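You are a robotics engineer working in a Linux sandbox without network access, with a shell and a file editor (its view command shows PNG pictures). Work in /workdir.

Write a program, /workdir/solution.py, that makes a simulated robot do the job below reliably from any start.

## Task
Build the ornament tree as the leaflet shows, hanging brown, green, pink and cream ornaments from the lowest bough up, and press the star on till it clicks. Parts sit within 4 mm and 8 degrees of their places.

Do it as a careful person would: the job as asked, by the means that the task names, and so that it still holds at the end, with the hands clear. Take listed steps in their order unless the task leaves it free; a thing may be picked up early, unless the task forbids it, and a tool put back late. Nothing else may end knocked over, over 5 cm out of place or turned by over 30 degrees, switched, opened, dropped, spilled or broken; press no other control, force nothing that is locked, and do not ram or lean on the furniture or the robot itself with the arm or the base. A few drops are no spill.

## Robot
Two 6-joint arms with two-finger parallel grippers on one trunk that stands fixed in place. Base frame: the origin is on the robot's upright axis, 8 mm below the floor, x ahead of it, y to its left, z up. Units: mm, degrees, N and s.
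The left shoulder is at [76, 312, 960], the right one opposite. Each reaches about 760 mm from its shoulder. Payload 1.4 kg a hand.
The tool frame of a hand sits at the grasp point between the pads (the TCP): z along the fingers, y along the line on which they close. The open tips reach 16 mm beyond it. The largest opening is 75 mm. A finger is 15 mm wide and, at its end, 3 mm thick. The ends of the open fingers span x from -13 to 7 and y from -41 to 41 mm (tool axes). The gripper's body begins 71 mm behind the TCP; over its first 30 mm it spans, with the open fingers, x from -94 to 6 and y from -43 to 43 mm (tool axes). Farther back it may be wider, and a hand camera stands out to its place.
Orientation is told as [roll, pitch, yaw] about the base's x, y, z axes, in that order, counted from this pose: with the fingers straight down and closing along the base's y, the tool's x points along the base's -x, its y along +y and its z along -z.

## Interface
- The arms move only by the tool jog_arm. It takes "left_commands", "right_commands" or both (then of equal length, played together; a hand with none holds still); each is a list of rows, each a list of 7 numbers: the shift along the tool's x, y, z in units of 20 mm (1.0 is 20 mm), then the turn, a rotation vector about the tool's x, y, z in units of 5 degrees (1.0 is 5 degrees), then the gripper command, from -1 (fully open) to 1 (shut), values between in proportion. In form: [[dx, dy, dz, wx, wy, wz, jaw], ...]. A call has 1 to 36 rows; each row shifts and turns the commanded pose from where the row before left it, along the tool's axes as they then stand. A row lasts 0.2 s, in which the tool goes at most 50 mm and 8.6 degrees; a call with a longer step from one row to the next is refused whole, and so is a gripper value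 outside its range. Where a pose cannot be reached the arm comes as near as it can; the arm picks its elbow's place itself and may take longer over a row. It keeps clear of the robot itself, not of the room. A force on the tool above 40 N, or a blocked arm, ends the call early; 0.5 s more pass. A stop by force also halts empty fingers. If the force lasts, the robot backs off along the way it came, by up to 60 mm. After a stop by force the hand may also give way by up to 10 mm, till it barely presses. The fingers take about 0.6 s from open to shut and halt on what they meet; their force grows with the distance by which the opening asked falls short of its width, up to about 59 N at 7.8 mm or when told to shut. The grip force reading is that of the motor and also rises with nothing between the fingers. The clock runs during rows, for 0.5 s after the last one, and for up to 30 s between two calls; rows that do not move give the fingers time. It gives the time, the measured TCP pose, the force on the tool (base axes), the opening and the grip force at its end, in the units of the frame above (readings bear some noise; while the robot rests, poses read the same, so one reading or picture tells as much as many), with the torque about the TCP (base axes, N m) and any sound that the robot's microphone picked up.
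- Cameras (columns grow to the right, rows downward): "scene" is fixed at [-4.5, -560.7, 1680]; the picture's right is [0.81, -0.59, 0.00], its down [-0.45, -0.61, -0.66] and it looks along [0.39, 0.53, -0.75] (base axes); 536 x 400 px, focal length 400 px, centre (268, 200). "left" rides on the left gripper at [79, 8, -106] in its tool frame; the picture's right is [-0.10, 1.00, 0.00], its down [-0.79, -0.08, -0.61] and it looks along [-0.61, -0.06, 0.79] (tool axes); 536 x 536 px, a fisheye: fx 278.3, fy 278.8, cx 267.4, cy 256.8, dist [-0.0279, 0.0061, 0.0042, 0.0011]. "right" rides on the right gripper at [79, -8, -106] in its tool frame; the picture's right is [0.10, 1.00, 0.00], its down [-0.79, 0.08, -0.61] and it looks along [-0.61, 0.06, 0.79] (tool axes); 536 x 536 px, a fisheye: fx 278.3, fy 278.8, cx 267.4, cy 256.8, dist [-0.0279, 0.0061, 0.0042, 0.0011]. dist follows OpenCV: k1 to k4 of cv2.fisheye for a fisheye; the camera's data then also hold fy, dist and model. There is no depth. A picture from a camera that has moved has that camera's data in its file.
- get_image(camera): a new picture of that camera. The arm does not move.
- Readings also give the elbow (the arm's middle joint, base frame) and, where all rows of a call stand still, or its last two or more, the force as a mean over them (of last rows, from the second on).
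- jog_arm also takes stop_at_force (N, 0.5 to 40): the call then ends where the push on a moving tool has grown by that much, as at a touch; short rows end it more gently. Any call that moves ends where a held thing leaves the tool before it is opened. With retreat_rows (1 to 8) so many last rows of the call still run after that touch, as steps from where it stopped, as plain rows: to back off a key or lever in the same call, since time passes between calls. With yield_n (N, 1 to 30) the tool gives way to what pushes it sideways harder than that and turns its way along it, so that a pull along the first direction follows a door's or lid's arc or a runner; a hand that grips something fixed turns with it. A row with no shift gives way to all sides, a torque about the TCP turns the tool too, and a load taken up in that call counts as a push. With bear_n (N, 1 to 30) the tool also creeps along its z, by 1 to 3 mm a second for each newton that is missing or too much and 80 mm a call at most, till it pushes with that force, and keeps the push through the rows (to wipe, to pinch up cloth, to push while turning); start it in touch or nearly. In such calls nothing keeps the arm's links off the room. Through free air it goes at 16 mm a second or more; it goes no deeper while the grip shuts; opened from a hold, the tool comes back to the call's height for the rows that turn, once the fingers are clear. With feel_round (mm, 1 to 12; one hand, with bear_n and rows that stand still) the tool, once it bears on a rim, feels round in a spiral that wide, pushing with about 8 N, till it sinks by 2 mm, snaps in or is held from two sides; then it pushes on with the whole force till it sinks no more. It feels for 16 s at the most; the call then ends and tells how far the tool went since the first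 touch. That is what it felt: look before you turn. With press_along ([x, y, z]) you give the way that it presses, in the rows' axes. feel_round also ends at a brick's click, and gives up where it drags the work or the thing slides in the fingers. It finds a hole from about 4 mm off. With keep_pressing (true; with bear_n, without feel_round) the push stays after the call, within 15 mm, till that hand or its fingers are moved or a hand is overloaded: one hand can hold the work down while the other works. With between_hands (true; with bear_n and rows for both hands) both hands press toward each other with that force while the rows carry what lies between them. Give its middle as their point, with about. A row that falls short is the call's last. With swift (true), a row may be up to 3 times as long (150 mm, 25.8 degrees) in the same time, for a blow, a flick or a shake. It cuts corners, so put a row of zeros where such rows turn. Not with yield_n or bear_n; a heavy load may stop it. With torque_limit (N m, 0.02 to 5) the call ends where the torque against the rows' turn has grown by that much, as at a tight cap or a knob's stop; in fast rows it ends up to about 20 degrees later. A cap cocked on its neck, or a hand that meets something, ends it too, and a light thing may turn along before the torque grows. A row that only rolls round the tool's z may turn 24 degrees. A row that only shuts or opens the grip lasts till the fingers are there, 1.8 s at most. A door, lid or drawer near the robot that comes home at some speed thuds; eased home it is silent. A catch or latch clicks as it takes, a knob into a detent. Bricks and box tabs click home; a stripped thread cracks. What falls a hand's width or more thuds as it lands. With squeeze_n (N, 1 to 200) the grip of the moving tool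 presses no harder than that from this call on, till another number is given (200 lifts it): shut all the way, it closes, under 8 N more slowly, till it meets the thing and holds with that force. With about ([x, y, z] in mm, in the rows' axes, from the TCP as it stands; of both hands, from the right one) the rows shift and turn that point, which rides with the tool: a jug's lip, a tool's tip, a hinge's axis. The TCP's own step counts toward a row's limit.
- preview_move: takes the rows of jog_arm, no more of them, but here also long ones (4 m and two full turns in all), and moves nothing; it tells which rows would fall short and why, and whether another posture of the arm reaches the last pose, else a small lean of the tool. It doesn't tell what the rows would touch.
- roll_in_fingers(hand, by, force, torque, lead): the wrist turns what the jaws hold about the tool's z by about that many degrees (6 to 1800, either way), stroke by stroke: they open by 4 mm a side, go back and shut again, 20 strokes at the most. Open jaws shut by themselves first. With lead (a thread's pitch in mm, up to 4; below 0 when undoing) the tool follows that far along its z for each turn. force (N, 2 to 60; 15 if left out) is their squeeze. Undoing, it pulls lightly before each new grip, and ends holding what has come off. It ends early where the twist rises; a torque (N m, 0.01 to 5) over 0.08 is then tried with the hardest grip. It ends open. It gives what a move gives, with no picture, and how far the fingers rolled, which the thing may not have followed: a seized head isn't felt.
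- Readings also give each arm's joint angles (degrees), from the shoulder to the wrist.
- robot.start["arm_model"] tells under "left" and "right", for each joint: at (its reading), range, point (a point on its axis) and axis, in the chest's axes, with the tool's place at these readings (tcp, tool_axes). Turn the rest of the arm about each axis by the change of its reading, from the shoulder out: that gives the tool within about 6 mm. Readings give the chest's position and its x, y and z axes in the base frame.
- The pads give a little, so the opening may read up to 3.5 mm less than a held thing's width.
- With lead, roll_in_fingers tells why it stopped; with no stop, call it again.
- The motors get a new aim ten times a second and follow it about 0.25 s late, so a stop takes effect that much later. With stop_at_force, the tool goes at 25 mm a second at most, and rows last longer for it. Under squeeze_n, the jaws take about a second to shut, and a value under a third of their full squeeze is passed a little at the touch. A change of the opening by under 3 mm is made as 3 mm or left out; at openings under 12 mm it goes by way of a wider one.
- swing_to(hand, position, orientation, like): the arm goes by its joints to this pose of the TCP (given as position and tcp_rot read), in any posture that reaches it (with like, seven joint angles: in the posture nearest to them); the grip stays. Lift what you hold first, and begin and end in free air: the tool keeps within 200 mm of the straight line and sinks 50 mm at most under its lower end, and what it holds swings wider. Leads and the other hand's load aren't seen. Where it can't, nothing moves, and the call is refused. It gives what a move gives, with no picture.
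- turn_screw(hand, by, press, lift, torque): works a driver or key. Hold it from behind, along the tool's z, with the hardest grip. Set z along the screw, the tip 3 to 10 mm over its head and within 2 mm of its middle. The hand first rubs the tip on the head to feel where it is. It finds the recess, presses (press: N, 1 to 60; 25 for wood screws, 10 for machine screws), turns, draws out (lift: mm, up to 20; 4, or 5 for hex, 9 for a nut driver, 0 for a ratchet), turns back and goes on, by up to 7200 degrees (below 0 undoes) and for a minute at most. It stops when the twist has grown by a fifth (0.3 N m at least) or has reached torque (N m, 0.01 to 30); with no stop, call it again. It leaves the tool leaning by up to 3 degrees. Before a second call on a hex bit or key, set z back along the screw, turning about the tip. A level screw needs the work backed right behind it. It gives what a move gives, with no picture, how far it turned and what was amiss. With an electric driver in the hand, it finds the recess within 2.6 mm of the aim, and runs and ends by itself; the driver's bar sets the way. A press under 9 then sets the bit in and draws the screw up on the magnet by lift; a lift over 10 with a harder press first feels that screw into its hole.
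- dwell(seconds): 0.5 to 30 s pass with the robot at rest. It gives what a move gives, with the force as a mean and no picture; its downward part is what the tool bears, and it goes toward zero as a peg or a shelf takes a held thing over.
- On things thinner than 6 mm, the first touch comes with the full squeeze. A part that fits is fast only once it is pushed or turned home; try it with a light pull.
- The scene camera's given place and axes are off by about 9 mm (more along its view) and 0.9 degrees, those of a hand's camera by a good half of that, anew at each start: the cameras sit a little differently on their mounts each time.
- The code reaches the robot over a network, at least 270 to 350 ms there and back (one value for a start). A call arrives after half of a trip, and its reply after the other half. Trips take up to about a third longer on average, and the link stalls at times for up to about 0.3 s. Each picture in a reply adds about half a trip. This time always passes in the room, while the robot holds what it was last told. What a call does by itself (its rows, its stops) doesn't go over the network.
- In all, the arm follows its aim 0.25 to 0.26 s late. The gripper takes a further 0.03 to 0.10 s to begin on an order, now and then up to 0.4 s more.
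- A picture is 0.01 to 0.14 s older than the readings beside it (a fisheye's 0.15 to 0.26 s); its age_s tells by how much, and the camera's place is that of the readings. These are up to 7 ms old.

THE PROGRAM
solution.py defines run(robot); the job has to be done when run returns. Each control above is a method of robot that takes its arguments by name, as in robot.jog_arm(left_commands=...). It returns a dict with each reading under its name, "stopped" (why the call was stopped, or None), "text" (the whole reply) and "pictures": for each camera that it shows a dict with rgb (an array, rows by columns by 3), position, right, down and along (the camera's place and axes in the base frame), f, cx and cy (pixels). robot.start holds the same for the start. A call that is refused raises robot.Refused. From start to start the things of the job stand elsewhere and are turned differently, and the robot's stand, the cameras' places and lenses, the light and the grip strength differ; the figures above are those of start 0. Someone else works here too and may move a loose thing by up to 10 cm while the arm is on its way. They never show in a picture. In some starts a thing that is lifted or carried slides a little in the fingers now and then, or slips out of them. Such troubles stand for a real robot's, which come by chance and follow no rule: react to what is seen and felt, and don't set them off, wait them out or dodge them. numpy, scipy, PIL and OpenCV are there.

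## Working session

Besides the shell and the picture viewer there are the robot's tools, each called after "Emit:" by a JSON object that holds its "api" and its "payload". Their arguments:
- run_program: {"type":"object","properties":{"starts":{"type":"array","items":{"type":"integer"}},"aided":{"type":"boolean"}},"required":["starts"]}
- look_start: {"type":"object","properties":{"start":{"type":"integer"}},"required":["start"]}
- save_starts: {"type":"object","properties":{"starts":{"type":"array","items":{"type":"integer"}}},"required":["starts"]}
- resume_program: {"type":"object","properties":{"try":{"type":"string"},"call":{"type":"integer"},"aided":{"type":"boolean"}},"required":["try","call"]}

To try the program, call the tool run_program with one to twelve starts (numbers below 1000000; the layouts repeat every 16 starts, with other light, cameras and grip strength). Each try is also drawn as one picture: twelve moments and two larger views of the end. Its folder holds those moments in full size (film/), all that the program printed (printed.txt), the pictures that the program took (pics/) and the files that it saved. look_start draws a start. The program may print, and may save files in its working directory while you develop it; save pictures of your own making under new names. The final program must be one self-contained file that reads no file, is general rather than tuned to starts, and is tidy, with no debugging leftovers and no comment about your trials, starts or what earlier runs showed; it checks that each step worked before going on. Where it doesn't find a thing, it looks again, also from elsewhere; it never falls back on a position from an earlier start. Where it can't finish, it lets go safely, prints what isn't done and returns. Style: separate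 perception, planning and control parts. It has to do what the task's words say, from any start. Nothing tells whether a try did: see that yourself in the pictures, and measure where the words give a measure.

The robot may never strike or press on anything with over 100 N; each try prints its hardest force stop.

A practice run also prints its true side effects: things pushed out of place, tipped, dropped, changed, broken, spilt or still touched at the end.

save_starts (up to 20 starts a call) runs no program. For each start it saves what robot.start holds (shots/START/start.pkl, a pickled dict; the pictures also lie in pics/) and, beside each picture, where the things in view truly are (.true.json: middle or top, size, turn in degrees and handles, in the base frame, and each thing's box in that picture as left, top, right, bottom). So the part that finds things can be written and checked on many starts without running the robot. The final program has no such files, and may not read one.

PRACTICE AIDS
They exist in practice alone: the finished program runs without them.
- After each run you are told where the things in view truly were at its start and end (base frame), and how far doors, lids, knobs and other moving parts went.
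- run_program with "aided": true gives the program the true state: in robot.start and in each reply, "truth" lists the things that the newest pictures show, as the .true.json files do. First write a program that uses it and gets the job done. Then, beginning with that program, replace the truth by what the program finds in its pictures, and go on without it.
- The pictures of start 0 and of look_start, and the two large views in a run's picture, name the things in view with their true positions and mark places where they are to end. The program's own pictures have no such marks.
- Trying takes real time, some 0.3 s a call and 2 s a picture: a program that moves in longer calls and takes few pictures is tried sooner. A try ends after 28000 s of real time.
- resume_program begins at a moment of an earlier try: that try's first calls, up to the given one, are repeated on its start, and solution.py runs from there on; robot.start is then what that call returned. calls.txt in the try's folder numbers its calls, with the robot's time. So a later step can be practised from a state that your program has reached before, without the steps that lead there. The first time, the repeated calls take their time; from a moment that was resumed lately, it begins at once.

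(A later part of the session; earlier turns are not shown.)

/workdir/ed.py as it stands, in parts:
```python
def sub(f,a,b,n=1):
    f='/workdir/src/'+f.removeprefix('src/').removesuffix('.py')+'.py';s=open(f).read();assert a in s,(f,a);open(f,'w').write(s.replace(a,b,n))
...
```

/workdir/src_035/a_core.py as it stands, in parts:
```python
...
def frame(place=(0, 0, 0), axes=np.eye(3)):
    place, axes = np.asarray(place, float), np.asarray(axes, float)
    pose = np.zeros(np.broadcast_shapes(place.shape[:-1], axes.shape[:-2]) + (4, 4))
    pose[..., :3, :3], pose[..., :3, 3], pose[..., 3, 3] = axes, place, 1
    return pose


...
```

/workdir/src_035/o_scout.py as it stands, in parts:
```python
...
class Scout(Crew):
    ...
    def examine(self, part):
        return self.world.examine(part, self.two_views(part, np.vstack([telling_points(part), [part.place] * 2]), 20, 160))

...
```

```bash
cd /workdir && cat src/p_job.py src/o_scout.py
```

```text
# =============================================================================
# The job: building
# =============================================================================

# The costs of the makeshifts that plans may resort to, one after the other.
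LEEWAYS = (0, 3, 6)
PATIENCE = 12
# How far a part may sit from its place, and be turned; from a share of that on, it is put right.
TOLERANCE, TURN_TOLERANCE, FUSSINESS = 4.0, 8.0, 0.6


class Builder(Scout):
    def __init__(self, robot):
        super().__init__(robot)
        # The step at which the part in hand was last brought to the tree.
        self.tried = None
        # The setbacks since the stage was begun, and since the part was taken up.
        self.setbacks, self.fumbles = 0, 0

    def planner(self, steps, leeway=0, without=None):
        world, caprice = self.world, 1.5 * min(self.setbacks, 3)
        anchors = {step: world.anchor(step) for step in steps}
        return Planner([arm.model for arm in self.arms], anchors, world.blocks(without), world.table, self.random, leeway, caprice)

    def grip(self, arm, kind, grasp):
        soft, width = kind.family == "ornament", grasp.width[0]
        arm.shut(grasp.force[0])
        if soft and arm.opening > width - 2.5:
            # Paper bulges from the other hand's grip; pinched to size now, it can't let the fingers snap in later.
            arm.open_to(width - 5.8, squeeze_n=12)
            arm.shut(grasp.force[0])
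        if not 0.55 * width < arm.opening < (width - 0.5 if soft else width + 6):
            arm.open_to(width + SPARE)
            arm.move(withdrawn(arm.tool, [APPROACH])[0], touching=True)
            raise Setback(f"the {arm.hand} hand missed the {kind.name}")
        arm.load, arm.grasp, self.views = Part(kind, inverse(grasp.tool[0])), grasp, []

    def let_go(self, arm):
        """Opens a hand and draws it straight back, the farther the more room there is."""
        arm.load = None
        arm.open_to(arm.grasp.width[0] + SPARE)
        way = withdrawn(arm.tool, APPROACH + 15 * np.arange(5))
        free = arm.space(self.blocks() + self.other(arm).obstacles).clearance(arm.model.solve(way[1:])) > MARGIN
        arm.move(way[np.argmin([*free, False])], touching=True)

    def sight(self, arm, part):
        """A part's pose in the reckoning of the hand that is about to grip it."""
        guess = best_fit([Guess(part.kind.shape, part.pose, (2.5, 2.5, 1, 0.5, 0.5, 1))], [arm.picture()], 6, EXACT)
        if guess.merit < FAINT:
            raise Setback(f"the {part.kind.name} is no longer where it was")
        return guess.pose

    def take(self, arm, part, grasp, spare):
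        arm.open_to(grasp.width[0] + spare)
        self.go(arm, arm.model.solve(lifted(part.pose @ grasp.tool[0], [APPROACH])[0]))
        tool = self.sight(arm, part) @ grasp.tool[0]
        # Of slanted fingers, the lower one may brush a bough's bed, so that the upper one gets a good hold.
        deeper = min(6 * abs(tool[2, 1]), 2) * (part.kind.family == "bough")
        arm.move(*lifted(tool, [35, 22]))
        arm.reach(*lifted(tool, [17, -deeper]), step=3)
        self.grip(arm, part.kind, grasp)
        self.world.loose.remove(part)
        self.fumbles, arm.load.spin_known = 0, part.spin_known
        arm.move(raised(arm.tool, PIN + 4), lifted(arm.tool, [APPROACH])[0], touching=True)

    def shove(self, part):
        """Pushes a loose part to a handier spot, if a hand can get at it."""
        world = self.world
        plans = [(*shoving(arm.model, part, world.blocks(part), world.bed(part), world.table, self.random), arm) for arm in self.arms]
        merit, (above, start, end), shift, arm = max(plans, key=lambda plan: plan[0])
        if merit > -np.inf:
            arm.open_to(FORK)
            self.go(arm, arm.model.solve(above))
            arm.reach(start)
            arm.feel(straight(start, end, 5), stop_at_force=20)
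            part.pose = frame(shift + (arm.tool - end)[:3, 3]) @ part.pose
            arm.move(raised(arm.tool, APPROACH), touching=True)

    def fetch(self, steps):
        part = self.find(steps[0].kind)
        part.refusals += 1
        for leeway in LEEWAYS:
            planner = self.planner(steps, leeway, part)
            if choice := planner.pick(part, self.world.bed(part)):
                _, model, grasp, spare = choice
                self.take(self.arms[model.side < 0], part, grasp, spare)
                for _ in range(3):
                    if not self.holder.load.spin_known:
                        self.hold_out(self.holder, planner)
                return
        if part.refusals > 1:
            self.shove(part)
        raise Setback(f"found no way to take the {part.kind.name} from where it lay")

    def hold_out(self, arm, planner):
        """Shows a held part to the other hand's camera, to see how it lies in the fingers."""
        postures, merit = planner.offers(arm.model)
        poses, room = arm.model.tool(postures) @ arm.load.pose, arm.space(self.blocks()).clearance(postures)
        away = norm(poses[:, :2, 3] - self.world.stand[:2, 3])
        self.go(arm, postures[np.argmax(merit + room / 10 + np.minimum(away, 250) / 80 + abs(poses[:, 2, 2]))])
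        self.watch(arm)
        self.regard(arm, unsure=True)

    def hand_over(self, giver, planner, meeting):
        """Passes a part on, unless it turns out to lie in the fingers so that the hand-over has to be planned anew."""
        taker, load, grasp = self.other(giver), giver.load, meeting.grasp

        def goal(*distances):
            return withdrawn(inverse(self.discord) @ giver.tool @ load.pose @ grasp.tool[0], distances)

        self.go(giver, meeting.joints)
        taker.open_to(grasp.gape[0])
        self.watch(giver)
        self.regard(giver, unsure=True)
        if planner.still_meets(giver.model, giver.hold, meeting):
            self.go(taker, taker.model.solve(goal(APPROACH)[0]))
            self.regard(giver)
        if planner.still_meets(giver.model, giver.hold, meeting):
            taker.reach(*goal(35, 0))
            self.grip(taker, load.kind, grasp)
            self.let_go(giver)

    def put_down(self, arm):
        load = arm.load
        tool = unloading(arm.model, load, arm.opening, self.blocks(), self.world.table, self.random)
        self.go(arm, arm.model.solve(lifted(tool, [APPROACH])[0]))
        arm.feel(straight(arm.tool, tool, 5), stop_at_force=12)
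        self.world.loose.append(Part(load.kind, arm.tool @ load.pose))
        self.tried = None
        self.let_go(arm)

    def tools_along(self, arm, route):
        return self.world.anchor(route.step) @ route.way @ inverse(arm.load.pose)

    def aim_at(self, arm, route, unsure=False):
        """The tool's poses along a route, from both hands' pictures of the held part and the tree."""
        scaffold = self.world.scaffold(route.step)
        self.world.adopt(route.step, scaffold, *self.regard(arm, scaffold, unsure))
        return self.tools_along(arm, route)

    def line_up(self, arm, route, leeway):
        """Steers the held part to the start of a route, or of one near by that suits its grasp; gives that route, if any."""
        for tolerance in np.array([0, 1, 1.3, 1.6, 2]) * (2 if route.step.limb else 1):
            start = self.aim_at(arm, route, unsure=not tolerance)[0]
            if norm(twist_between(arm.tool, start) / [2, 2, 4, 3, 3, 3]) < tolerance:
                return route
            planner = self.planner([route.step], leeway)
            if planner.placing(arm.model, arm.hold, route, strict=False)[0] == -np.inf:
                if not (route := planner.route_for(arm.model, arm.hold)):
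                    return None
                start = self.tools_along(arm, route)[0]
            if norm(twist_between(arm.tool, start)) > 20:
                return None
            arm.move(start, rest=1)
        raise Setback(f"the {route.step.kind.name} does not line up with its place")

    def find_pin(self, arm, rim):
        """Lowers a part's hole over the pin, feeling to the sides if it lands on the tip; gives the shift that did it."""
        for aside in frame(3 * np.array([0 * EX, EX, -EX, EY, -EY])):
            above, lowered = aside @ raised(rim, [PIN + 4, 3])
            arm.reach(above, step=4)
            arm.move(lowered, step=4)
            if arm.tool[2, 3] < lowered[2, 3] + 6.5:
                return aside
            arm.move(above, step=4, touching=True)
        raise Setback(f"the {arm.load.kind.name} did not go over the pin")

    def enter(self, arm, route, rim, vigour):
        """Works a part's hole over the post or the pin, and gives the tool's pose at the part's seat."""
        stand, top = self.world.stand, self.world.stand[:3, 3]
        if route.step.kind is STAR:
            poses = circling(vigour) @ rim
            arm.reach(raised(rim, 4), step=4)
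            arm.move(poses[0])
        else:
            # The soft wrist suits the corner that is nearest to it.
            corners = sorted(CORNERS @ stand[:3, :3].T, key=lambda corner: corner @ (top - apply(rim, WRIST)))
            poses = max((frame(top) @ rocking(corner, vigour) @ frame(-top) @ rim for corner in corners),
                        key=lambda poses: len(arm.within_reach(poses)))
            poses = self.find_pin(arm, rim) @ poses
        arm.feel(arm.within_reach(poses), push=1.5, rest=1)
        _, rim, seat = self.aim_at(arm, route) @ arm.load.pose
        part = arm.tool @ arm.load.pose
        if part[2, 3] > rim[2, 3] - 4.8 or norm((part - rim)[:2, 3]) > 4:
            raise Setback(f"the {route.step.kind.name} did not go onto the post")
        return raised(arm.tool, seat[2, 3] - part[2, 3])

    def thread(self, arm, seat):
        """Lets a part down the post, as far as the arm can, in a hold too loose to jam: a bough just rests on the lower finger."""
        flat = arm.load.kind.family == "bough"
        way = straight(arm.tool, raised(seat, -1 if flat else 4), 6)
        way = way[np.minimum.accumulate(arm.model.slack(arm.model.solve(way))) > 1]
        self.make_room(arm, np.vstack([arm.joints, arm.model.solve(way)]))
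        arm.load = None
        if flat:
            arm.open_to(arm.opening + 8)
        for easing in (0, 4, 4):
            way = way[way[:, 2, 3] < arm.tool[2, 3] - 2 * easing]
            if not len(way) or arm.feel([raised(arm.tool, easing), *way], squeeze_n=5, stop_at_force=12):
                break

    def press_on(self, arm, seat):
        push = 0
        for harder in STAR_PUSHES:
            if arm.clicked or not arm.feel([seat] * 3, np.linspace(push, harder, 4)[1:]):
                break
            push = harder
        arm.feel([seat] * 4, np.linspace(push, 0, 5)[1:])
        if not arm.clicked:
            raise Setback("the star did not click")

    def mount(self, arm, route, tools, vigour):
        if route.step.limb:
            arm.move(tools[1], step=5)
            arm.move(raised(tools[2], 1), step=3)
        elif route.step.kind is STAR:
            arm.clicked = False
            self.press_on(arm, self.enter(arm, route, tools[1], vigour))
        else:
            self.thread(arm, self.enter(arm, route, tools[1], vigour))

    def release(self, arm, load):
        blocks = Part(load.kind, arm.tool @ load.pose).blocks
        self.let_go(arm)
        self.unsettled = blocks

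    def place(self, arm, route, leeway):
        """Puts the held part on the tree, unless it turns out to lie in the fingers so that the route won't do."""
        step, load, tools = route.step, arm.load, self.tools_along(arm, route)
        self.go(arm, arm.model.solve(tools[0]))
        goal = apply(self.world.anchor(step), apply(route.way[1], (RING_HEIGHT + 8) * EZ) if step.limb else (PIN + 4) * EZ)
        for vigour in (1, 1.4, 1.8):
            self.watch(arm, [goal] * 4, arm.space([]).obstacles(arm.model.solve(raised(tools[1], -10))))
            if not (route := self.line_up(arm, route, leeway)):
                return
            self.tried, tools = step, self.tools_along(arm, route)
            try:
                self.mount(arm, route, tools, vigour)
                return self.release(arm, load)
            except Setback as setback:
                if not arm.load:
                    return self.release(arm, load)
                print(f"Trying again: {setback}.")
                if isinstance(setback, Balk):
                    self.travel(self.other(arm), PARKED)
                arm.move(raised(arm.tool, tools[0][2, 3] - arm.tool[2, 3]), tools[0], step=4, touching=True)
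        raise Setback(f"the {step.kind.name} keeps catching")

    def deliver(self, steps):
        """Takes the held part one move nearer to its place: onto the tree if that can be done, else into the other hand."""
        arm = self.holder
        for leeway in LEEWAYS:
            planner = self.planner(steps, leeway)
            if route := planner.route_for(arm.model, arm.hold):
                return self.place(arm, route, leeway)
            if meeting := planner.meeting(arm.model, arm.hold):
                return self.hand_over(arm, planner, meeting)
        raise Setback(f"found no way to place the {arm.load.kind.name}")

    def recover(self, steps):
        """After a setback: finds out afresh what the hands hold and how the stand stands."""
        for arm in self.arms:
            if arm.load:
                arm.jog(arm.still(5))
            elif arm.jaw == 1:
                arm.open_to(arm.opening + SPARE)
        arm = self.holder
        if arm:
            self.fumbles += 1
            if self.fumbles > 3:
                return self.put_down(arm)
            self.hold_out(arm, self.planner(steps))
        if arm or self.tried in steps:
            self.study_post()

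    def advance(self, steps):
        """Does one of the steps."""
        if not self.holder:
            if self.tried in steps:
                if self.confirm(self.tried):
                    return
                if not self.tried.limb:
                    self.world.loose.append(Part(self.tried.kind, self.world.stand @ self.tried.way[1]))
            self.fetch(steps)
        for _ in range(7):
            if self.holder:
                self.deliver(steps)
        if self.holder:
            raise Setback(f"found no grasp in which to place the {steps[0].kind.name}")
        if not self.confirm(self.tried):
            raise Setback(f"the {steps[0].kind.name} is not in its place")

    def nudge(self, limb, swivel):
        """Pushes a bough on the tree back by its swivel, if a hand can get at it."""
        world = self.world
        part = Part(limb.kind, world.stand @ limb.pose)
        plans = [(*nudging(arm.model, part, swivel, world.blocks(limb), self.random), arm) for arm in self.arms]
        merit, tools, arm = max(plans, key=lambda plan: plan[0])
        if merit > -np.inf:
            arm.open_to(FORK)
            self.go(arm, arm.model.solve(tools[0]))
            picture = arm.picture()
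            tree = best_fit([replace(world.tree_guess(), spread=(4, 4, 3, 0.2, 0.2, 0.2))], [picture], 8, EXACT)
            if tree.merit < FAINT:
                raise Setback("the tree is not to be seen")
            start, near, end = tree.pose @ inverse(world.stand) @ tools
            arm.move(near, step=5)
            arm.move(end, step=2)
            arm.move(start, touching=True)

    def straighten(self):
        """Squares swivelled boughs, the lowest first as each takes those above it along; tells whether all lie square."""
        square = self.world.square_bearing()
        for _ in range(5):
            if askew := self.world.askew(square, FUSSINESS * TOLERANCE):
                persist(lambda _: self.nudge(*askew[0]))
                persist(lambda _: self.review())
        return not self.world.askew(square, TOLERANCE)

    def untwist(self, trinket, twist):
        """Turns an ornament back by its twist without taking it off its hook, if a hand can get at it."""
        part = Part(trinket.kind, self.world.stand @ trinket.pose @ turn(EZ, twist))
        plans = [(*untwisting(arm.model, part, twist, self.blocks(trinket)), arm) for arm in self.arms]
        merit, grasp, arm = max(plans, key=lambda plan: plan[0])
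        if merit > -np.inf:
            arm.open_to(grasp.width[0] + SPARE)
            self.go(arm, arm.model.solve(withdrawn(part.pose @ grasp.tool[0], [APPROACH])[0]))
            twisted, true = self.sight(arm, part) @ turn(EZ, [0, -twist]) @ grasp.tool[0]
            arm.reach(*withdrawn(twisted, [35, 0]), step=5)
            self.grip(arm, part.kind, grasp)
            try:
                arm.reach(raised(twisted, 3), raised(true, 3), step=5)
                arm.move(true, step=3)
            finally:
                self.let_go(arm)

    def true_up(self, step, tolerance):
        """Untwists a step's ornament if it is turned by more than the tolerance; tells whether it hangs true."""
        trinket = self.world.built[step]
        while abs(twist := self.twist(step)) > tolerance and trinket.refusals < 3:
            trinket.refusals += 1
            self.untwist(trinket, twist)
        return abs(twist) <= tolerance

    def put_right(self, _):
        """Looks over the tree and turns back what is turned too far; tells whether nothing is left so."""
        self.review()
        return self.straighten() and all([self.true_up(step, TURN_TOLERANCE) for step in list(self.world.built) if step.limb])

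    def choose_turn(self):
        """Settles which way round the boughs go on the square post."""
        world, models = self.world, [arm.model for arm in self.arms]
        world.stand = max(world.stand @ QUARTERS[:2], key=lambda stand: building_ease(models, world, stand, self.random))

    def undone(self, steps):
        return [step for step in steps if not self.world or step not in self.world.built]

    def complete(self, stage, setbacks):
        self.setbacks = setbacks
        if setbacks:
            self.recover(self.undone(stage))
        for _ in self.undone(stage):
            self.advance(self.undone(stage))
        for step in stage:
            if step.limb:
                self.true_up(step, FUSSINESS * TURN_TOLERANCE)

    def build(self, stages):
        persist(lambda setbacks: self.survey(4 * setbacks))
        persist(lambda _: self.study_post())
        persist(partial(self.complete, stages[0]))
        persist(lambda _: self.study_post())
        self.choose_turn()
        for _ in range(3):
            for stage in stages:
                persist(partial(self.complete, stage))
            if persist(self.put_right) and not any(map(self.undone, stages)):
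                return
        raise Setback("the boughs and ornaments do not stay in their places")

    def stand_clear(self, _):
        if self.holder:
            self.put_down(self.holder)
        for arm in self.arms:
            self.go(arm, PARKED)
            arm.open_to(75)


def persist(action):
    """Repeats an action, which is told the number of setbacks so far, till it works out or patience ends."""
    for setbacks in range(PATIENCE):
        try:
            return action(setbacks)
        except Setback as setback:
            print(f"Trying again: {setback}.")
    return action(PATIENCE)


def run(robot):
    builder, stages = Builder(robot), leaflet_stages()
    try:
        builder.build(stages)
        print("The tree is complete.")
    except Setback as setback:
        undone = [step.kind.name for stage in stages for step in builder.undone(stage)]
        print(f"Giving up: {setback}. Not done: {', '.join(undone) or 'checking and squaring the finished tree'}.")
    try:
        persist(builder.stand_clear)
    except Setback as setback:
        print(f"The hands are not clear: {setback}.")
# =============================================================================
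# The job: looking
# =============================================================================

def telling_points(part):
    """The points of a part that tell most about how it is turned."""
    if part.kind.family == "ornament":
        return apply(part.pose, part.kind.shape.wires[0][:-1:8])
    if part.kind.family == "star":
        return apply(part.pose, np.array([[0, 0, -STAR_TUBE], [0, 0, -30], [15, 0, 0], [-15, 0, 0]]))
    return apply(part.pose, part.kind.shape.holes[int(part.pose[2, 2] < 0)])


class Scout(Crew):
    """Takes the pictures that keep the knowledge of the table up to date."""

    def __init__(self, robot):
        super().__init__(robot)
        # The directions from which the held part has been seen, and how the two arms' reckonings differ there.
        self.views, self.discord = [], frame()

    def overview(self, jitter):
        """Pictures of the whole table, from postures that differ from the usual ones by up to the jitter."""
        pictures = []
        for arm in self.arms:
            self.go(arm, PARKED)
        for arm in self.arms:
            if not arm.load:
                arm.open_to(75)
                postures = SURVEY + self.random.uniform(-jitter, jitter, SURVEY.shape) * [1, 0.3, 0.3, 0.3, 1, 1]
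                for joints in postures[arm.space(self.blocks()).clearance(postures) > 0]:
                    self.travel(arm, joints)
                    pictures.append(arm.picture())
                self.travel(arm, PARKED)
        return pictures

    def survey(self, jitter):
        """Calibrates the arms and finds all that is on the table."""
        self.unfold()
        pictures = self.overview(jitter)
        models = {hand: ArmModel(hand) for hand in HANDS}
        calibration = Calibration(pictures, models)
        stand, views = find_stand(pictures)
        calibration.level(np.degrees(np.cross(EZ, stand[:3, 2])), views)
        self.world = World(pictures, calibration.cloud, find_stand(pictures)[0])
        for arm in self.arms:
            arm.model = models[arm.hand]
        for kind in KIT:
            self.follow_up(kind, pictures)

    def follow_up(self, kind, pictures):
        """Looks closely at whatever might be a missing part of a kind."""
        world = self.world
        for _, part in world.suspects(kind, pictures, 6)[:3] if world.missing(kind) > 0 else ():
            if world.missing(kind) and world.vacant(part.place):
                world.loose.append(part)
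                self.examine(part)

    def two_views(self, part, points, slope, distance):
        """Pictures of a part from two directions; a bough is seen from its sides, where its hooks tell up from down."""
        def broadside(toward):
            return -4 * abs(toward @ part.pose[:3, 0]) * (part.kind.family == "bough")

        def aside(toward, direction, degrees):
            return -abs(angle(toward, direction) - degrees) / 15

        arm = self.nearest(part.place)
        first = self.look(arm, points, lambda toward: broadside(toward) + aside(toward, EZ, slope), part, distance)
        second = self.look(arm, points, lambda toward: broadside(toward) + aside(toward, EZ, slope) / 3
                           + 1.25 * aside(toward, first.eye - part.place, 45), part, distance)
        return [first, second]

    def examine(self, part):
        return self.world.examine(part, self.two_views(part, np.vstack([telling_points(part), [part.place] * 2]), 20, 160))

    def find(self, kind):
        """A loose part of a kind, freshly examined; the table is searched anew if any such part has gone astray."""
        world = self.world
        for jitter in (0, 4, 12):
            if jitter or world.missing(kind) > 0:
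                pictures = self.overview(jitter)
                world.take_stock(pictures)
                self.follow_up(kind, pictures)
            parts = [part for part in world.loose if part.kind is kind]
            if parts:
                part = min(parts, key=lambda part: (part.refusals, norm(part.place - world.stand[:3, 3])))
                if self.examine(part):
                    return part
        raise Setback(f"found no {kind.name}")

    def circle_post(self, distance):
        """Pictures of the post from four directions that differ in how they meet its faces."""
        points, bearings, pictures = apply(self.world.stand, np.array([[0, 0, 0], [0, 0, -50]])), [], []

        def novelty(toward):
            apart = np.min([abs(wrap(bearing(toward) - seen, 90)) for seen in bearings], 0, initial=22)
            return apart / 8 - abs(toward[:, 2] - 0.35)

        for _ in range(4):
            pictures.append(self.look(self.nearest(points[0]), points, novelty, distance=distance))
            bearings.append(bearing(pictures[-1].eye - points[0]))
        return pictures

    def study_post(self):
        """Measures the stand from near by; it is looked for anew if it is not where it was."""
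        world = self.world
        distance = 220 if len(world.built) > 1 else 140
        if not world.square_up(self.circle_post(distance)):
            world.stand = upright(find_stand(self.overview(4), world.tree_guess().shape)[0])
            if not world.square_up(self.circle_post(distance)):
                raise Setback("the post is not to be seen")

    def watch(self, arm, points=(), keep_off=()):
        """Turns the other camera on a held part, across the holding hand's view and unlike the views of it so far."""
        held = Part(arm.load.kind, arm.tool @ arm.load.pose)
        own, axis = unit(apply(arm.tool, CAMERA) - held.place), held.pose[:3, 2] * np.sign(held.pose[2, 2])
        steep = {"trunk": 0.7, "bead": 0.7, "bough": 0.55}.get(held.kind.family, 0.35)

        def rate(toward):
            repeats = sum(np.exp(-(angle(toward @ held.pose[:3, :3], seen) / 25) ** 2) for seen in self.views)
            return -2 * (toward @ own) ** 2 - 12 * steep * (toward @ axis - steep) ** 2 - 2 * repeats

        other, sight = self.other(arm), Cluster(np.linspace([*held.place, 15], [*apply(arm.tool, CAMERA), 0], 10))
        self.face(other, np.vstack([telling_points(held), *points]), rate, keep_off=[sight, *keep_off])
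        self.views.append(apply(inverse(held.pose) @ other.tool, CAMERA))
        self.discord = frame()

    def regard(self, arm, others=(), unsure=False):
        """Finds out with both cameras how a part lies in the fingers, and fits other guesses along with it."""
        own, other = arm.picture(), self.other(arm).picture()
        reckoned = other.pose
        other.move_to(self.discord @ reckoned)
        pictures, screens = fit_load(arm.load, arm.grasp.spot[0], [own, other], others, unsure)
        self.discord = pictures[1].pose @ inverse(reckoned)
        return pictures, screens

    def confirm(self, step):
        """Tells whether a step's part is in its place."""
        world = self.world
        part = Part(step.kind, world.stand @ step.way[-1])
        world.loose.append(part)
        try:
            slope = {"bough": 40, "trunk": 80}.get(step.kind.family, 65)
            pictures = self.two_views(part, apply(part.pose, spread_out(step.kind.corners, 6)), slope, 190)
        finally:
            world.loose.remove(part)
            self.unsettled = []
        return world.confirm(step, pictures)

    def twist(self, step):
        """How far a step's ornament is turned on its hook, as seen from above with its ring a slim oval."""
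        world, trinket = self.world, self.world.built[step]
        part = Part(step.kind, world.stand @ trinket.pose)

        def rate(slant, toward):
            return -abs(abs(angle(toward, part.pose[:3, 0]) - 90) - slant) / 7 - 4 * abs(toward @ part.pose[:3, 1]) + toward[:, 2]

        for slant in (25, 38):
            picture = self.look(self.nearest(part.place), telling_points(part), partial(rate, slant), trinket, 130)
            if (twist := world.twist(trinket, picture)) is not None:
                return twist
        del world.built[step]
        if not self.confirm(step):
            raise Setback(f"the {step.kind.name} no longer hangs on its hook")
        return 0.0

    def review(self):
        """Looks over the ornaments once more, and takes those that no longer hang off the list of built parts."""
        world, pictures = self.world, self.circle_post(260)
        for step in [step for step in world.built if step.kind.family == "ornament"]:
            del world.built[step]
            if not world.confirm(step, pictures):
                self.confirm(step)
```

```bash
cd /workdir && sed -n 120,160p src/i_grasp.py; grep -n "ease(" src/*.py; cat src/dog.py; cat src/y7.py
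```

```text
    return (frame(np.sqrt(vigour) * shift[:, None] * corner + height[:, None] * EZ) @ turn(np.cross(EZ, corner), vigour * tilt)
            @ turn(EZ, (WIGGLE - 2 + 1.5 * vigour) * wiggle * np.sin(rows * np.pi / 3)))


def circling(vigour):
    """Poses, relative to the pin's top, that circle a round hole over it while they sink."""
    phases = np.linspace(0, 1080, 19)
    shifts = (1 + vigour) * np.sin(np.radians(phases / 6))[:, None] * (rotation(phases[:, None] * EZ) @ EX)
    return np.concatenate([raised(frame(), [3]), raised(frame(shifts), np.linspace(0, -7, 19)), raised(frame(), [-9, -10.5])])


def unobscured(tools):
    """Whether the hand's camera can see its fingertips past the robot's body."""
    line = np.linspace([*CAMERA, 0], [0, 0, 0, 10], 12)
    return gaps(carried_spheres(tools, line), ROBOT_BODY).min(-1) > 0


def ease(model, legs, wanted, strict=True):
    """How easily an arm runs through legs (tool poses by grasp, openings, blocks), the first one by sight, for the wanted grasps."""
    least_slack, least_room = (5, 1) if strict else (1.5, -2)
    slack, room = np.where(wanted, 99.0, -99.0), np.full(len(wanted), FAR)
    for tools, _, _ in legs:
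        left = slack > least_slack
        slack[left] = np.minimum(slack[left], model.slack(model.solve(tools[left])).min(-1))
    for tools, openings, blocks in legs:
        steps = np.round(openings / 2) * 2
        for k, opening in itertools.product(range(tools.shape[1]), np.unique(steps)):
            left = (slack > least_slack) & (room > least_room) & (steps == opening)
            if left.any():
                space = Space(model, blocks, opening, padding=PADDING)
                room[left] = np.minimum(room[left], space.clearance(model.solve(tools[left, k])))
    left = (slack > least_slack) & (room > least_room)
    left[left] = unobscured(legs[0][0][left]).all(-1)
    return np.where(left, -5 / np.maximum(slack, 1) - 3 / np.maximum(room + 1, 1), -np.inf)


def inland(table, places):
    """How far places are from the table's edges."""
    return (table.half - abs(apply(inverse(table.pose), places)))[:, :2].min(1)


src/i_grasp.py:137:def ease(model, legs, wanted, strict=True):
src/i_grasp.py:264:        merit = ease(model, legs, wanted, strict) - cost
src/i_grasp.py:347:        return ease(model, [(tools, width + spare, blocks), (tools[:, :1], width, blocks)], width > 0) - (SPARE - spare) / 3
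src/i_grasp.py:368:def building_ease(models, world, stand, random):
src/i_grasp.py:405:    merit = ease(model, [(tools[:, :3], opening, blocks + bed + part.blocks), (tools[:, 3:], opening, blocks)], wanted)
src/i_grasp.py:421:    merit = ease(model, [(tools, opening, widened(blocks, BERTH)), (tools[:, :3], opening, limb.blocks)], overlap > 5)
src/i_grasp.py:431:    merit = 3 * ease(model, legs, grasps.placing > -np.inf) + grasps.placing + grasps.carrying
src/i_grasp.py:445:    merit = ease(model, legs, room > 10) + room / 15 - tilt / 8 - drop / 5 - (stretch(model, spots) / 70) ** 2
src/p_job.py:222:    def release(self, arm, load):
src/p_job.py:239:                return self.release(arm, load)
src/p_job.py:242:                    return self.release(arm, load)
src/p_job.py:353:        world.stand = max(world.stand @ QUARTERS[:2], key=lambda stand: building_ease(models, world, stand, self.random))
import faulthandler as _fh, sys as _sys
_fh.dump_traceback_later(WATCHDOG_S, exit=True, file=open('watchdog.txt','w'))
_sys.stdout=open('log.txt','w',buffering=1)
def _run(robot):
    B=Builder(robot);S=leaflet_stages()
    persist(lambda k:B.survey(4*k));persist(lambda _:B.study_post());persist(partial(B.complete,S[0]));persist(lambda _:B.study_post());B.choose_turn()
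    W=B.world;rng=np.random.default_rng(int(W.stand[0,3]*100))
    S[2]=[replace(S[2][0],kind=ORNAMENTS[rng.integers(2)]),replace(S[2][1],kind=ORNAMENTS[2+rng.integers(2)])]
    persist(partial(B.complete,S[1]))
    for s in S[2]: persist(partial(B.complete,[s]))
    for k in range(2):
        for s in S[2]:
            a=rng.choice([-1,1])*rng.uniform(9,18+17*k);print('TWIST inject',round(-a,1))
            try: B.untwist(W.built[s],a)
            except Setback as e: print('Trying inject',e)
            W.built[s].refusals=0
            persist(partial(B.complete,[s]))
    persist(B.stand_clear)
```

```bash
cd /workdir && cat src/m_ctl.py src/n_crew.py; sed -n 1,30p src/a_core.py
```

```text
# =============================================================================
# Control
# =============================================================================

def stated_tool(reply, hand):
    axes = Rotation.from_euler("xyz", reply[hand + "_tcp_rot"], degrees=True).as_matrix()
    return frame(reply[hand + "_position"], axes @ np.diag([-1.0, 1, -1]))


class Arm:
    """One arm, commanded in true poses; its load is a part in the tool frame."""

    def __init__(self, robot, hand):
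        self.robot, self.hand = robot, hand
        self.nominal, self.model = ArmModel(hand), ArmModel(hand)
        self.mount = inverse(stated_tool(robot.start, hand)) @ stated_camera(robot.start["pictures"][hand])
        self.jaw, self.load, self.grasp, self.clicked = -1.0, None, None, False
        self.read(robot.start)
        # The pose last commanded, and the twist by which it leads the tool when nothing touches.
        self.aim, self.lead = self.stated, np.zeros(6)

    def read(self, reply):
        self.reply = reply
        self.stated = stated_tool(reply, self.hand)
        self.readings = self.nominal.solve(self.stated)
        if np.isnan(self.readings).any():
            self.readings = np.delete(reply[self.hand + "_joint angles"], 2)
        self.opening = reply[self.hand + "_grip_width"]
        self.force = np.array(reply[self.hand + "_force"])

    @property
    def joints(self):
        return self.model.joints(self.readings)

    @property
    def tool(self):
        return self.model.tool(self.joints)

    @property
    def hold(self):
        """The grasp as it has turned out."""
        return replace(self.grasp, tool=inverse(self.load.pose)[None], width=np.array([self.opening]))

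    def space(self, blocks):
        load = carried_spheres(self.load.pose, self.load.kind.spheres) if self.load else np.zeros((0, 4))
        return Space(self.model, blocks, self.opening, load)

    @property
    def obstacles(self):
        return self.space([]).obstacles(self.joints)

    def within_reach(self, poses):
        return poses[self.model.slack(self.model.solve(poses)) > 1]

    def jog(self, rows, **options):
        """One call; tells whether it ran to its end."""
        try:
            self.read(self.robot.jog_arm(**{self.hand + "_commands": rows}, **options))
        except self.robot.Refused as refusal:
            raise Setback(f"a move of the {self.hand} arm was refused") from refusal
        text = self.reply["text"]
        self.clicked |= bool(re.search("heard:.*(snap|click)", text))
        through = not self.reply["stopped"] and "out of reach" not in text
        for row in np.array(rows):
            self.aim = self.aim @ frame(20 * row[:3], rotation(5 * row[3:6])) if through else self.stated
        if self.load and (self.opening < 0.4 * self.grasp.width[0] or "left the tool" in text):
            kind, self.load = self.load.kind, None
            raise Setback(f"the {kind.name} slipped out of the {self.hand} hand")
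        return through

    def still(self, count):
        return [[0.0] * 6 + [self.jaw]] * count

    def rows(self, poses, push):
        joints = self.model.solve(np.asarray(poses))
        if np.isnan(joints).any():
            raise Setback("a pose is out of reach")
        rows, last = [], self.aim
        readings = self.model.readings(joints) + np.reshape(push, (-1, 1)) * self.model.give(joints)
        for goal in nudged(self.nominal.tool(readings), self.lead):
            for pose in straight(last, goal, 48, 8.4):
                step, last = inverse(last) @ pose, pose
                rows.append(np.r_[step[:3, 3] / 20, rotation_vector(step) / 5, self.jaw].tolist())
        return rows

    def feel(self, poses, push=0.0, rest=0, **options):
        """Runs through poses in touch with something, pressing down by push; tells whether nothing stopped it."""
        rows = self.rows(poses, push) + self.still(rest)
        return all(self.jog(rows[k:k + 36], **options) for k in range(0, len(rows), 36))

    def follow(self, poses, rest=0, touching=False):
        if not touching:
            if norm(twist_between(self.stated, self.aim) / [6, 6, 6, 1.2, 1.2, 1.2]) > 1:
                self.aim = self.stated
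            self.lead = twist_between(self.stated, self.aim)
        if not self.feel(poses, rest=rest):
            raise (Balk if "would meet" in self.reply["text"] else Setback)(f"the {self.hand} arm was held up on its way")

    def move(self, *poses, step=8.0, **options):
        legs = itertools.pairwise([self.tool, *poses])
        self.follow(np.concatenate([straight(start, end, step, step / 2) for start, end in legs]), **options)

    def reach(self, *poses, step=8.0):
        """Moves through free air and makes up for what the soft joints fall short by."""
        self.move(*poses, step=step)
        for _ in range(2):
            short = twist_between(self.tool, poses[-1])
            if 1.4 < norm(short) < 7:
                self.move(nudged(self.tool, 0.7 * short))

    def open_to(self, width, **options):
        self.jaw = max(1 - width / 37.5, -1)
        self.jog(self.still(1), **options)

    def shut(self, force):
        self.jaw = 1.0
        self.jog(self.still(1), squeeze_n=float(force))

    def picture(self):
        data = self.robot.get_image(camera=self.hand)["pictures"][self.hand]
        return Picture(self.hand, data, self.mount, self.opening, self.model)


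class Crew:
    """Both arms, moving and looking clear of each other and of all that is known."""

    def __init__(self, robot):
        self.arms = [Arm(robot, hand) for hand in HANDS]
        self.random = np.random.default_rng(0)
        self.world = None
        # The room that a part took up when it was let go on the tree: it may have stuck there.
        self.unsettled = []

    def other(self, arm):
        return self.arms[arm is self.arms[0]]

    @property
    def holder(self):
        return next((arm for arm in self.arms if arm.load), None)

    def nearest(self, place):
        """The free arm that is nearest to a place."""
        return min(self.arms, key=lambda arm: (bool(arm.load), norm(arm.model.base[:3, 3] - place)))

    def blocks(self, without=None):
        if not self.world:
            return ROBOT_BODY + UNEXPLORED
        return self.world.blocks(without) + ([] if without else self.unsettled)

    def make_room(self, arm, postures):
        """Parks the other arm if it stands near any of these postures."""
        other = self.other(arm)
        if gaps(arm.space([]).spheres(arm.model.links(postures)), other.obstacles).min() < MARGIN:
            self.travel(other, PARKED)

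    def travel(self, arm, joints):
        """Moves an arm by a free way; if the robot balks at that, by one that gives its other parts a wider berth."""
        if abs(arm.joints - joints).max() > 0.5:
            other = self.other(arm).obstacles
            space = arm.space(self.blocks() + other)
            try:
                arm.follow(Trip(space, arm.joints, joints, self.random).poses(), rest=1)
            except Balk:
                arm.follow(Trip(replace(space, shunned=ROBOT_BODY + other), arm.joints, joints, self.random).poses(), rest=1)

    def go(self, arm, joints):
        """Moves an arm once the other one, if it is idle, is parked; arms that cross are undone in the order that works."""
        other = self.other(arm)
        if np.isnan(joints).any():
            raise Setback("a pose is out of reach")
        if not other.load and abs(other.joints - PARKED).max() > 3:
            try:
                self.travel(other, PARKED)
            except Setback:
                self.travel(arm, PARKED)
                self.travel(other, PARKED)
        self.travel(arm, joints)

    def unfold(self):
        for arm in self.arms:
            arm.move(frame([*arm.tool[:2, 3], 1065]) @ tool_axes(0, -25), step=16)
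        for arm in self.arms:
            self.travel(arm, PARKED)

    def face(self, arm, points, rate, without=None, distance=160.0, keep_off=()):
        """Turns an arm's camera on some points, from a direction that rate likes."""
        other = self.other(arm)
        space = arm.space([*self.blocks(), *keep_off, *(other.obstacles if other.load else [])])
        screens = self.blocks(without) + (Space(other.model, [], other.opening).obstacles(other.joints) if other.load else [])
        try:
            self.go(arm, viewpoint(space, arm.joints, points, screens, rate, self.random, distance, 250))
        except Impasse:
            self.go(arm, viewpoint(space, PARKED, points, screens, rate, self.random, distance, 40))

    def look(self, arm, points, rate, without=None, distance=160.0):
        self.face(arm, points, rate, without, distance)
        return arm.picture()


"""Builds the ornament tree: trunk, crossed boughs, beads, ornaments and star.

The file has five parts: geometry and arm model, perception, planning, control
and the job itself.  Lengths are in mm, angles in degrees, poses 4x4 matrices.
"""
import copy
import itertools
import re
from dataclasses import dataclass, field, replace
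from functools import cache, cached_property, partial

import cv2
import numpy as np
from scipy import linalg, ndimage, sparse
from scipy.sparse.csgraph import connected_components
from scipy.spatial import ConvexHull
from scipy.spatial.distance import cdist
from scipy.spatial.transform import Rotation

# =============================================================================
# Geometry and arm model
# =============================================================================

HANDS = ("left", "right")
EX, EY, EZ = np.eye(3)


class Setback(Exception):
    """A step did not work out; it may be tried again."""
```

```bash
cd /workdir && head -30 t69.py t63.py t52.py; cat src/x.py | head -60
```

```text
==> t69.py <==
exec(open('dev.py').read())
def ut(model, trinket, twist, blocks,w,strict):
    grasps = grasps_for(trinket.kind)
    legs = [(withdrawn(pose @ grasps.tool, [0, 15, 30, APPROACH]), grasps.width + SPARE, widened(blocks, w))
            for pose in trinket.pose @ turn(EZ, [0, -twist / 2, -twist])]
    return (3 * ease(model, legs, grasps.placing > -np.inf,strict) + grasps.placing + grasps.carrying).max()
for run in sys.argv[1:]:
    M=models_of(run)
    for k in (4,8,12,16):
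        W=W_of(run,k)
        for s in list(W.built)[k-2 if k<17 else 0:]:
            if s.limb:
              for tw in (10,-10):
                t=W.built[s];part=Part(t.kind,W.stand@t.pose@turn(EZ,tw));t0=time.time()
                f=lambda w,st:max(ut(m,part,tw,W.blocks(t),w,st) for m in M)
                if f(3,True)==-np.inf: print(run,k,tw,part.place.round(),np.round([f(0,True),f(3,False),f(6,False)],1),flush=True)

==> t63.py <==
exec(open('dev.py').read())
rng=np.random.default_rng(0)
for run in sys.argv[1:]:
    W=W_of(run,17);Ms=models_of(run);row=[];t=time.process_time()
    for limb in W.swivels(0):
        for sw in (2.5,-2.5):
            r=[nudging(m,Part(limb.kind,W.stand@limb.pose),sw,W.blocks(limb),rng) for m in Ms]
            row.append('%s%+d:%.1f/%.1f'%(limb.kind.name[:7],sw,r[0][0],r[1][0]))
    print(run,*row,round(time.process_time()-t),flush=True)

==> t52.py <==
exec(open('dev.py').read())
rng=np.random.default_rng(0)
for s in map(int,sys.argv[1:]):
    W=snapped(s);Ms=[ArmModel(h) for h in HANDS];W.built={};t=time.process_time()
    W.stand=max(W.stand@QUARTERS[:2],key=lambda st:building_ease(Ms,W,st,rng));row=[]
    for stage in leaflet_stages():
        for _ in stage:
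            steps=[x for x in stage if x not in W.built];c=[p for p in W.loose if p.kind is steps[0].kind]
            if not c: W.built[steps[0]]=Part(steps[0].kind,steps[0].way[-1]);row.append('?');continue
            part=min(c,key=lambda p:norm(p.place-W.stand[:3,3]))
            for lw in LEEWAYS:
                pl=Planner(Ms,{x:W.anchor(x) for x in steps},W.blocks(part),W.table,rng,lw);r=pl.pick(part,W.bed(part))
                if r: break
            ro=r and pl.route_for(r[1],r[2]);st=ro.step if ro else steps[0]
            row.append(part.kind.name[:2]+('XXX' if not r else '%.1f'%-r[0]+'*'*(lw//3)+('' if ro else 'p')+('T' if r[3]==TIGHT else '')))
            W.loose.remove(part);W.built[st]=Part(st.kind,st.way[-1])
    print(s,*row,round(time.process_time()-t),flush=True)
import pickle,time,sys
np.set_printoptions(precision=2,suppress=True,linewidth=170)
PICS=[];JOGS=[]
_jog=Arm.jog
def _j(self,rows,**o):
    try: return _jog(self,rows,**o)
    finally:
        r=self.reply;odd=[l for l in r['text'].splitlines() if l.strip() and not l.startswith(('stops so far','head pan','left_','right_','chest','time_s','left joints','right joints'))]
        print(f"{'!!' if odd else '  '}{r['time_s']:.0f} {self.hand[0]} n{len(rows)}",o or '',self.tool[:3,3].round(1),'lead',twist_between(self.stated,self.aim).round(1),'F',self.force.round(),'w',self.opening,'g',r['left_grasp_force'],r['right_grasp_force'],' '.join(odd)[:300])
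Arm.jog=_j
_pic=Arm.picture
def _p(self):
    p=_pic(self);p.n=len(PICS);p.errors=self.model.errors;p.load=self.load and (self.load.kind.name,self.load.pose,self.grasp.spot[0]);PICS.append(0);pickle.dump([p.__dict__],open(f'p{p.n}.pkl','wb'));return p
Arm.picture=_p
_lv=Calibration.level
def _l(self,*a):
    _lv(self,*a);n=len(self.pictures)/2;both=(sum_by(self.point,1.*(self.view<n)*(self.miss<1))>0)&(sum_by(self.point,1.*(self.view>=n)*(self.miss<1))>0);print('LINKS',both.sum())
Calibration.level=_l
_sv=Scout.survey
def _s(self,j):
    _sv(self,j);W=self.world;print('SURVEY',round(time.process_time()),W.stand[:3,3],{k.name:W.missing(k) for k in KIT if W.missing(k)})
Scout.survey=_s
_cf=World.confirm
def _c(self,step,ps):
    r=_cf(self,step,ps);pickle.dump(dict(stand=self.stand,built=[(p.kind.name,p.pose) for p in self.built.values()],loose=[(p.kind.name,p.pose) for p in self.loose],height=self.height,blocks=[[b.__dict__ for b in x] for x in (self.fixtures,self.boards)]),open(f'w{len(self.built)}.pkl','wb'));return r
World.confirm=_c
NS=[0]
def shot(gs,views,c,half=45,name=''):
    ims=[]
    for p in views:
        u=p.project(c);h=half*278/norm(c-p.eye);s=-150/h;M=np.array([[s,0,150-s*u[0]],[0,s,150-s*u[1]]]);im=cv2.warpAffine(cv2.convertScaleAbs(p.rgb[...,::-1],alpha=1.3),M,(300,300),flags=cv2.INTER_CUBIC)
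        for k,g in enumerate(gs):
            for m in visible_marks(g,gs,p):
                for x in p.project(apply(g.pose,m[1]))*s+M[:,2]: cv2.circle(im,tuple(int(v) for v in np.round(x*4)),3,[(0,0,255),(255,255,0),(255,0,255),(0,255,0)][k%4],-1,cv2.LINE_AA,2)
        cv2.putText(im,f'{NS[0]} {name} {p.hand[0]}{p.n}',(3,14),0,0.45,(255,255,255));ims.append(im)
    cv2.imwrite(f'd{NS[0]:03d}.png',np.hstack(ims));print('shot',NS[0],name,' | '.join(f'{g.support:.2f} '+' '.join(f'{k}{v:.2f}' for k,v in g.seen.items()) for g in gs if g.seen));NS[0]+=1
_fit=fit;LAST={}
def fit(gs,ps,*a,**k):
    v=_fit(gs,ps,*a,**k)
    if sys._getframe(1).f_code.co_name=='best_fit': LAST[id(gs[0])]=v
    return v
_bf=best_fit
def best_fit(r,ps,*a,**k):
    LAST.clear();p0=r[0].pose;g=_bf(r,ps,*a,**k);f=sys._getframe(1).f_code.co_name
    if f=='adopt': print('   limb',round(g.merit,2),twist_between(p0,g.pose).round(1));return g
    if f not in('best_of','find_stand'): shot([g,*k.get('screens',())],LAST[id(g)],g.pose[:3,3],55,f)
    print('   rivals',np.array([x.merit for x in r]),twist_between(p0,g.pose).round(1));return g
_fl=fit_load
def fit_load(load,spot,ps,others=(),unsure=False):
    p0=load.pose;c=ps[0].tool[:3,3]
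    try: v,(g,h)=_fl(load,spot,ps,others,unsure)
    except Setback: shot([Guess(load.kind.shape,ps[0].tool@p0)],ps,c,55,'LOST');raise
    shot([g,*others,h],v,apply(g.pose,15*EZ*(load.kind.family=='ornament')),55,sys._getframe(2).f_code.co_name)
    print('   inhand',twist_between(p0,load.pose).round(1),'discord',(apply(v[1].pose@inverse(ps[1].pose),c)-c).round(1));return v,[g,h]
_co=Trip.corners
def _k(self):
    t=time.process_time()
    try: w=_co(self)
    except Setback: print('NOWAY',self.space.model.side,self.ends.round(1).tolist(),self.room.round());raise
    if len(w)>2: print('   trip',len(w),round(time.process_time()-t),'top',self.space.model.tool(w)[:,2,3].max().round(),'load'*bool(len(self.space.load)))
```

```bash
cd /workdir && sed -n 28,42p src/a_core.py && cat ed.py && cat > /tmp/e.py <<'EOF'
from ed import *
sub('src/o_scout.py','''        self.views, self.discord = [], frame()

''','''        self.views, self.discord = [], frame()
        self.vain_searches = 0

''')
sub('src/o_scout.py','''                if self.examine(part):
                    return part
        raise Setback(f"found no {kind.name}")
''','''                if self.examine(part):
                    self.vain_searches = 0
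                    return part
        self.vain_searches += 1
        raise (Setback if self.vain_searches < 3 else Defeat)(f"found no {kind.name}")
''')
sub('src/a_core.py','''class Setback(Exception):
''','''class Defeat(Exception):
    """The job can't be finished."""


class Setback(Exception):
''')
sub('src/p_job.py','''    except Setback as setback:
        undone = [step.kind.name for stage in stages for step in builder.undone(stage)]
        print(f"Giving up: {setback}. Not done''','''    except (Setback, Defeat) as reason:
        undone = [step.kind.name for stage in stages for step in builder.undone(stage)]
        print(f"Giving up: {reason}. Not done''')
EOF
PYTHONPATH=. python3 /tmp/e.py; diff -r src_035 src | grep -c '^[<>]'; grep -n "Defeat\|vain_" src/*.py
```

```text
class Setback(Exception):
    """A step did not work out; it may be tried again."""


class Impasse(Setback):
    """No free way to a posture was found."""


class Balk(Setback):
    """The robot would not go on, lest it meet itself."""


def norm(v):
    return np.linalg.norm(v, axis=-1)

def sub(f,a,b,n=1):
    f='/workdir/src/'+f.removeprefix('src/').removesuffix('.py')+'.py';s=open(f).read();assert a in s,(f,a);open(f,'w').write(s.replace(a,b,n))
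def between(f,a,b,new):
    f='/workdir/src/'+f.removeprefix('src/').removesuffix('.py')+'.py';s=open(f).read();i=s.index(a);j=s.index(b,i+1) if b else len(s);open(f,'w').write(s[:i]+new+s[j:])
42
src/a_core.py:28:class Defeat(Exception):
src/o_scout.py:21:        self.vain_searches = 0
src/o_scout.py:89:                    self.vain_searches = 0
src/o_scout.py:91:        self.vain_searches += 1
src/o_scout.py:92:        raise (Setback if self.vain_searches < 3 else Defeat)(f"found no {kind.name}")
src/p_job.py:404:    except (Setback, Defeat) as reason:
```

```bash
cd /workdir && (timeout 200 python3 t63.py 035_start79 2>&1 | tail -5) & cd /workdir && (timeout 280 python3 t52.py 6 2>&1 | tail -5); wait
```

```text
035_start79 longest+2:3.0/3.2 longest-2:3.7/3.8 long bo+2:3.6/3.9 long bo-2:3.5/3.7 short b+2:3.6/3.5 short b-2:3.8/3.8 shortes+2:3.7/3.7 shortes-2:3.5/3.6 16
6 tr2.9p lo10.0*p br3.0p br1.4 be1.7 lo7.0*p gr1.4 gr3.6p be1.4 sh5.8p pi1.4 pi1.4 be1.4 sh6.0p cr1.4 cr4.5p stXXX 133
```

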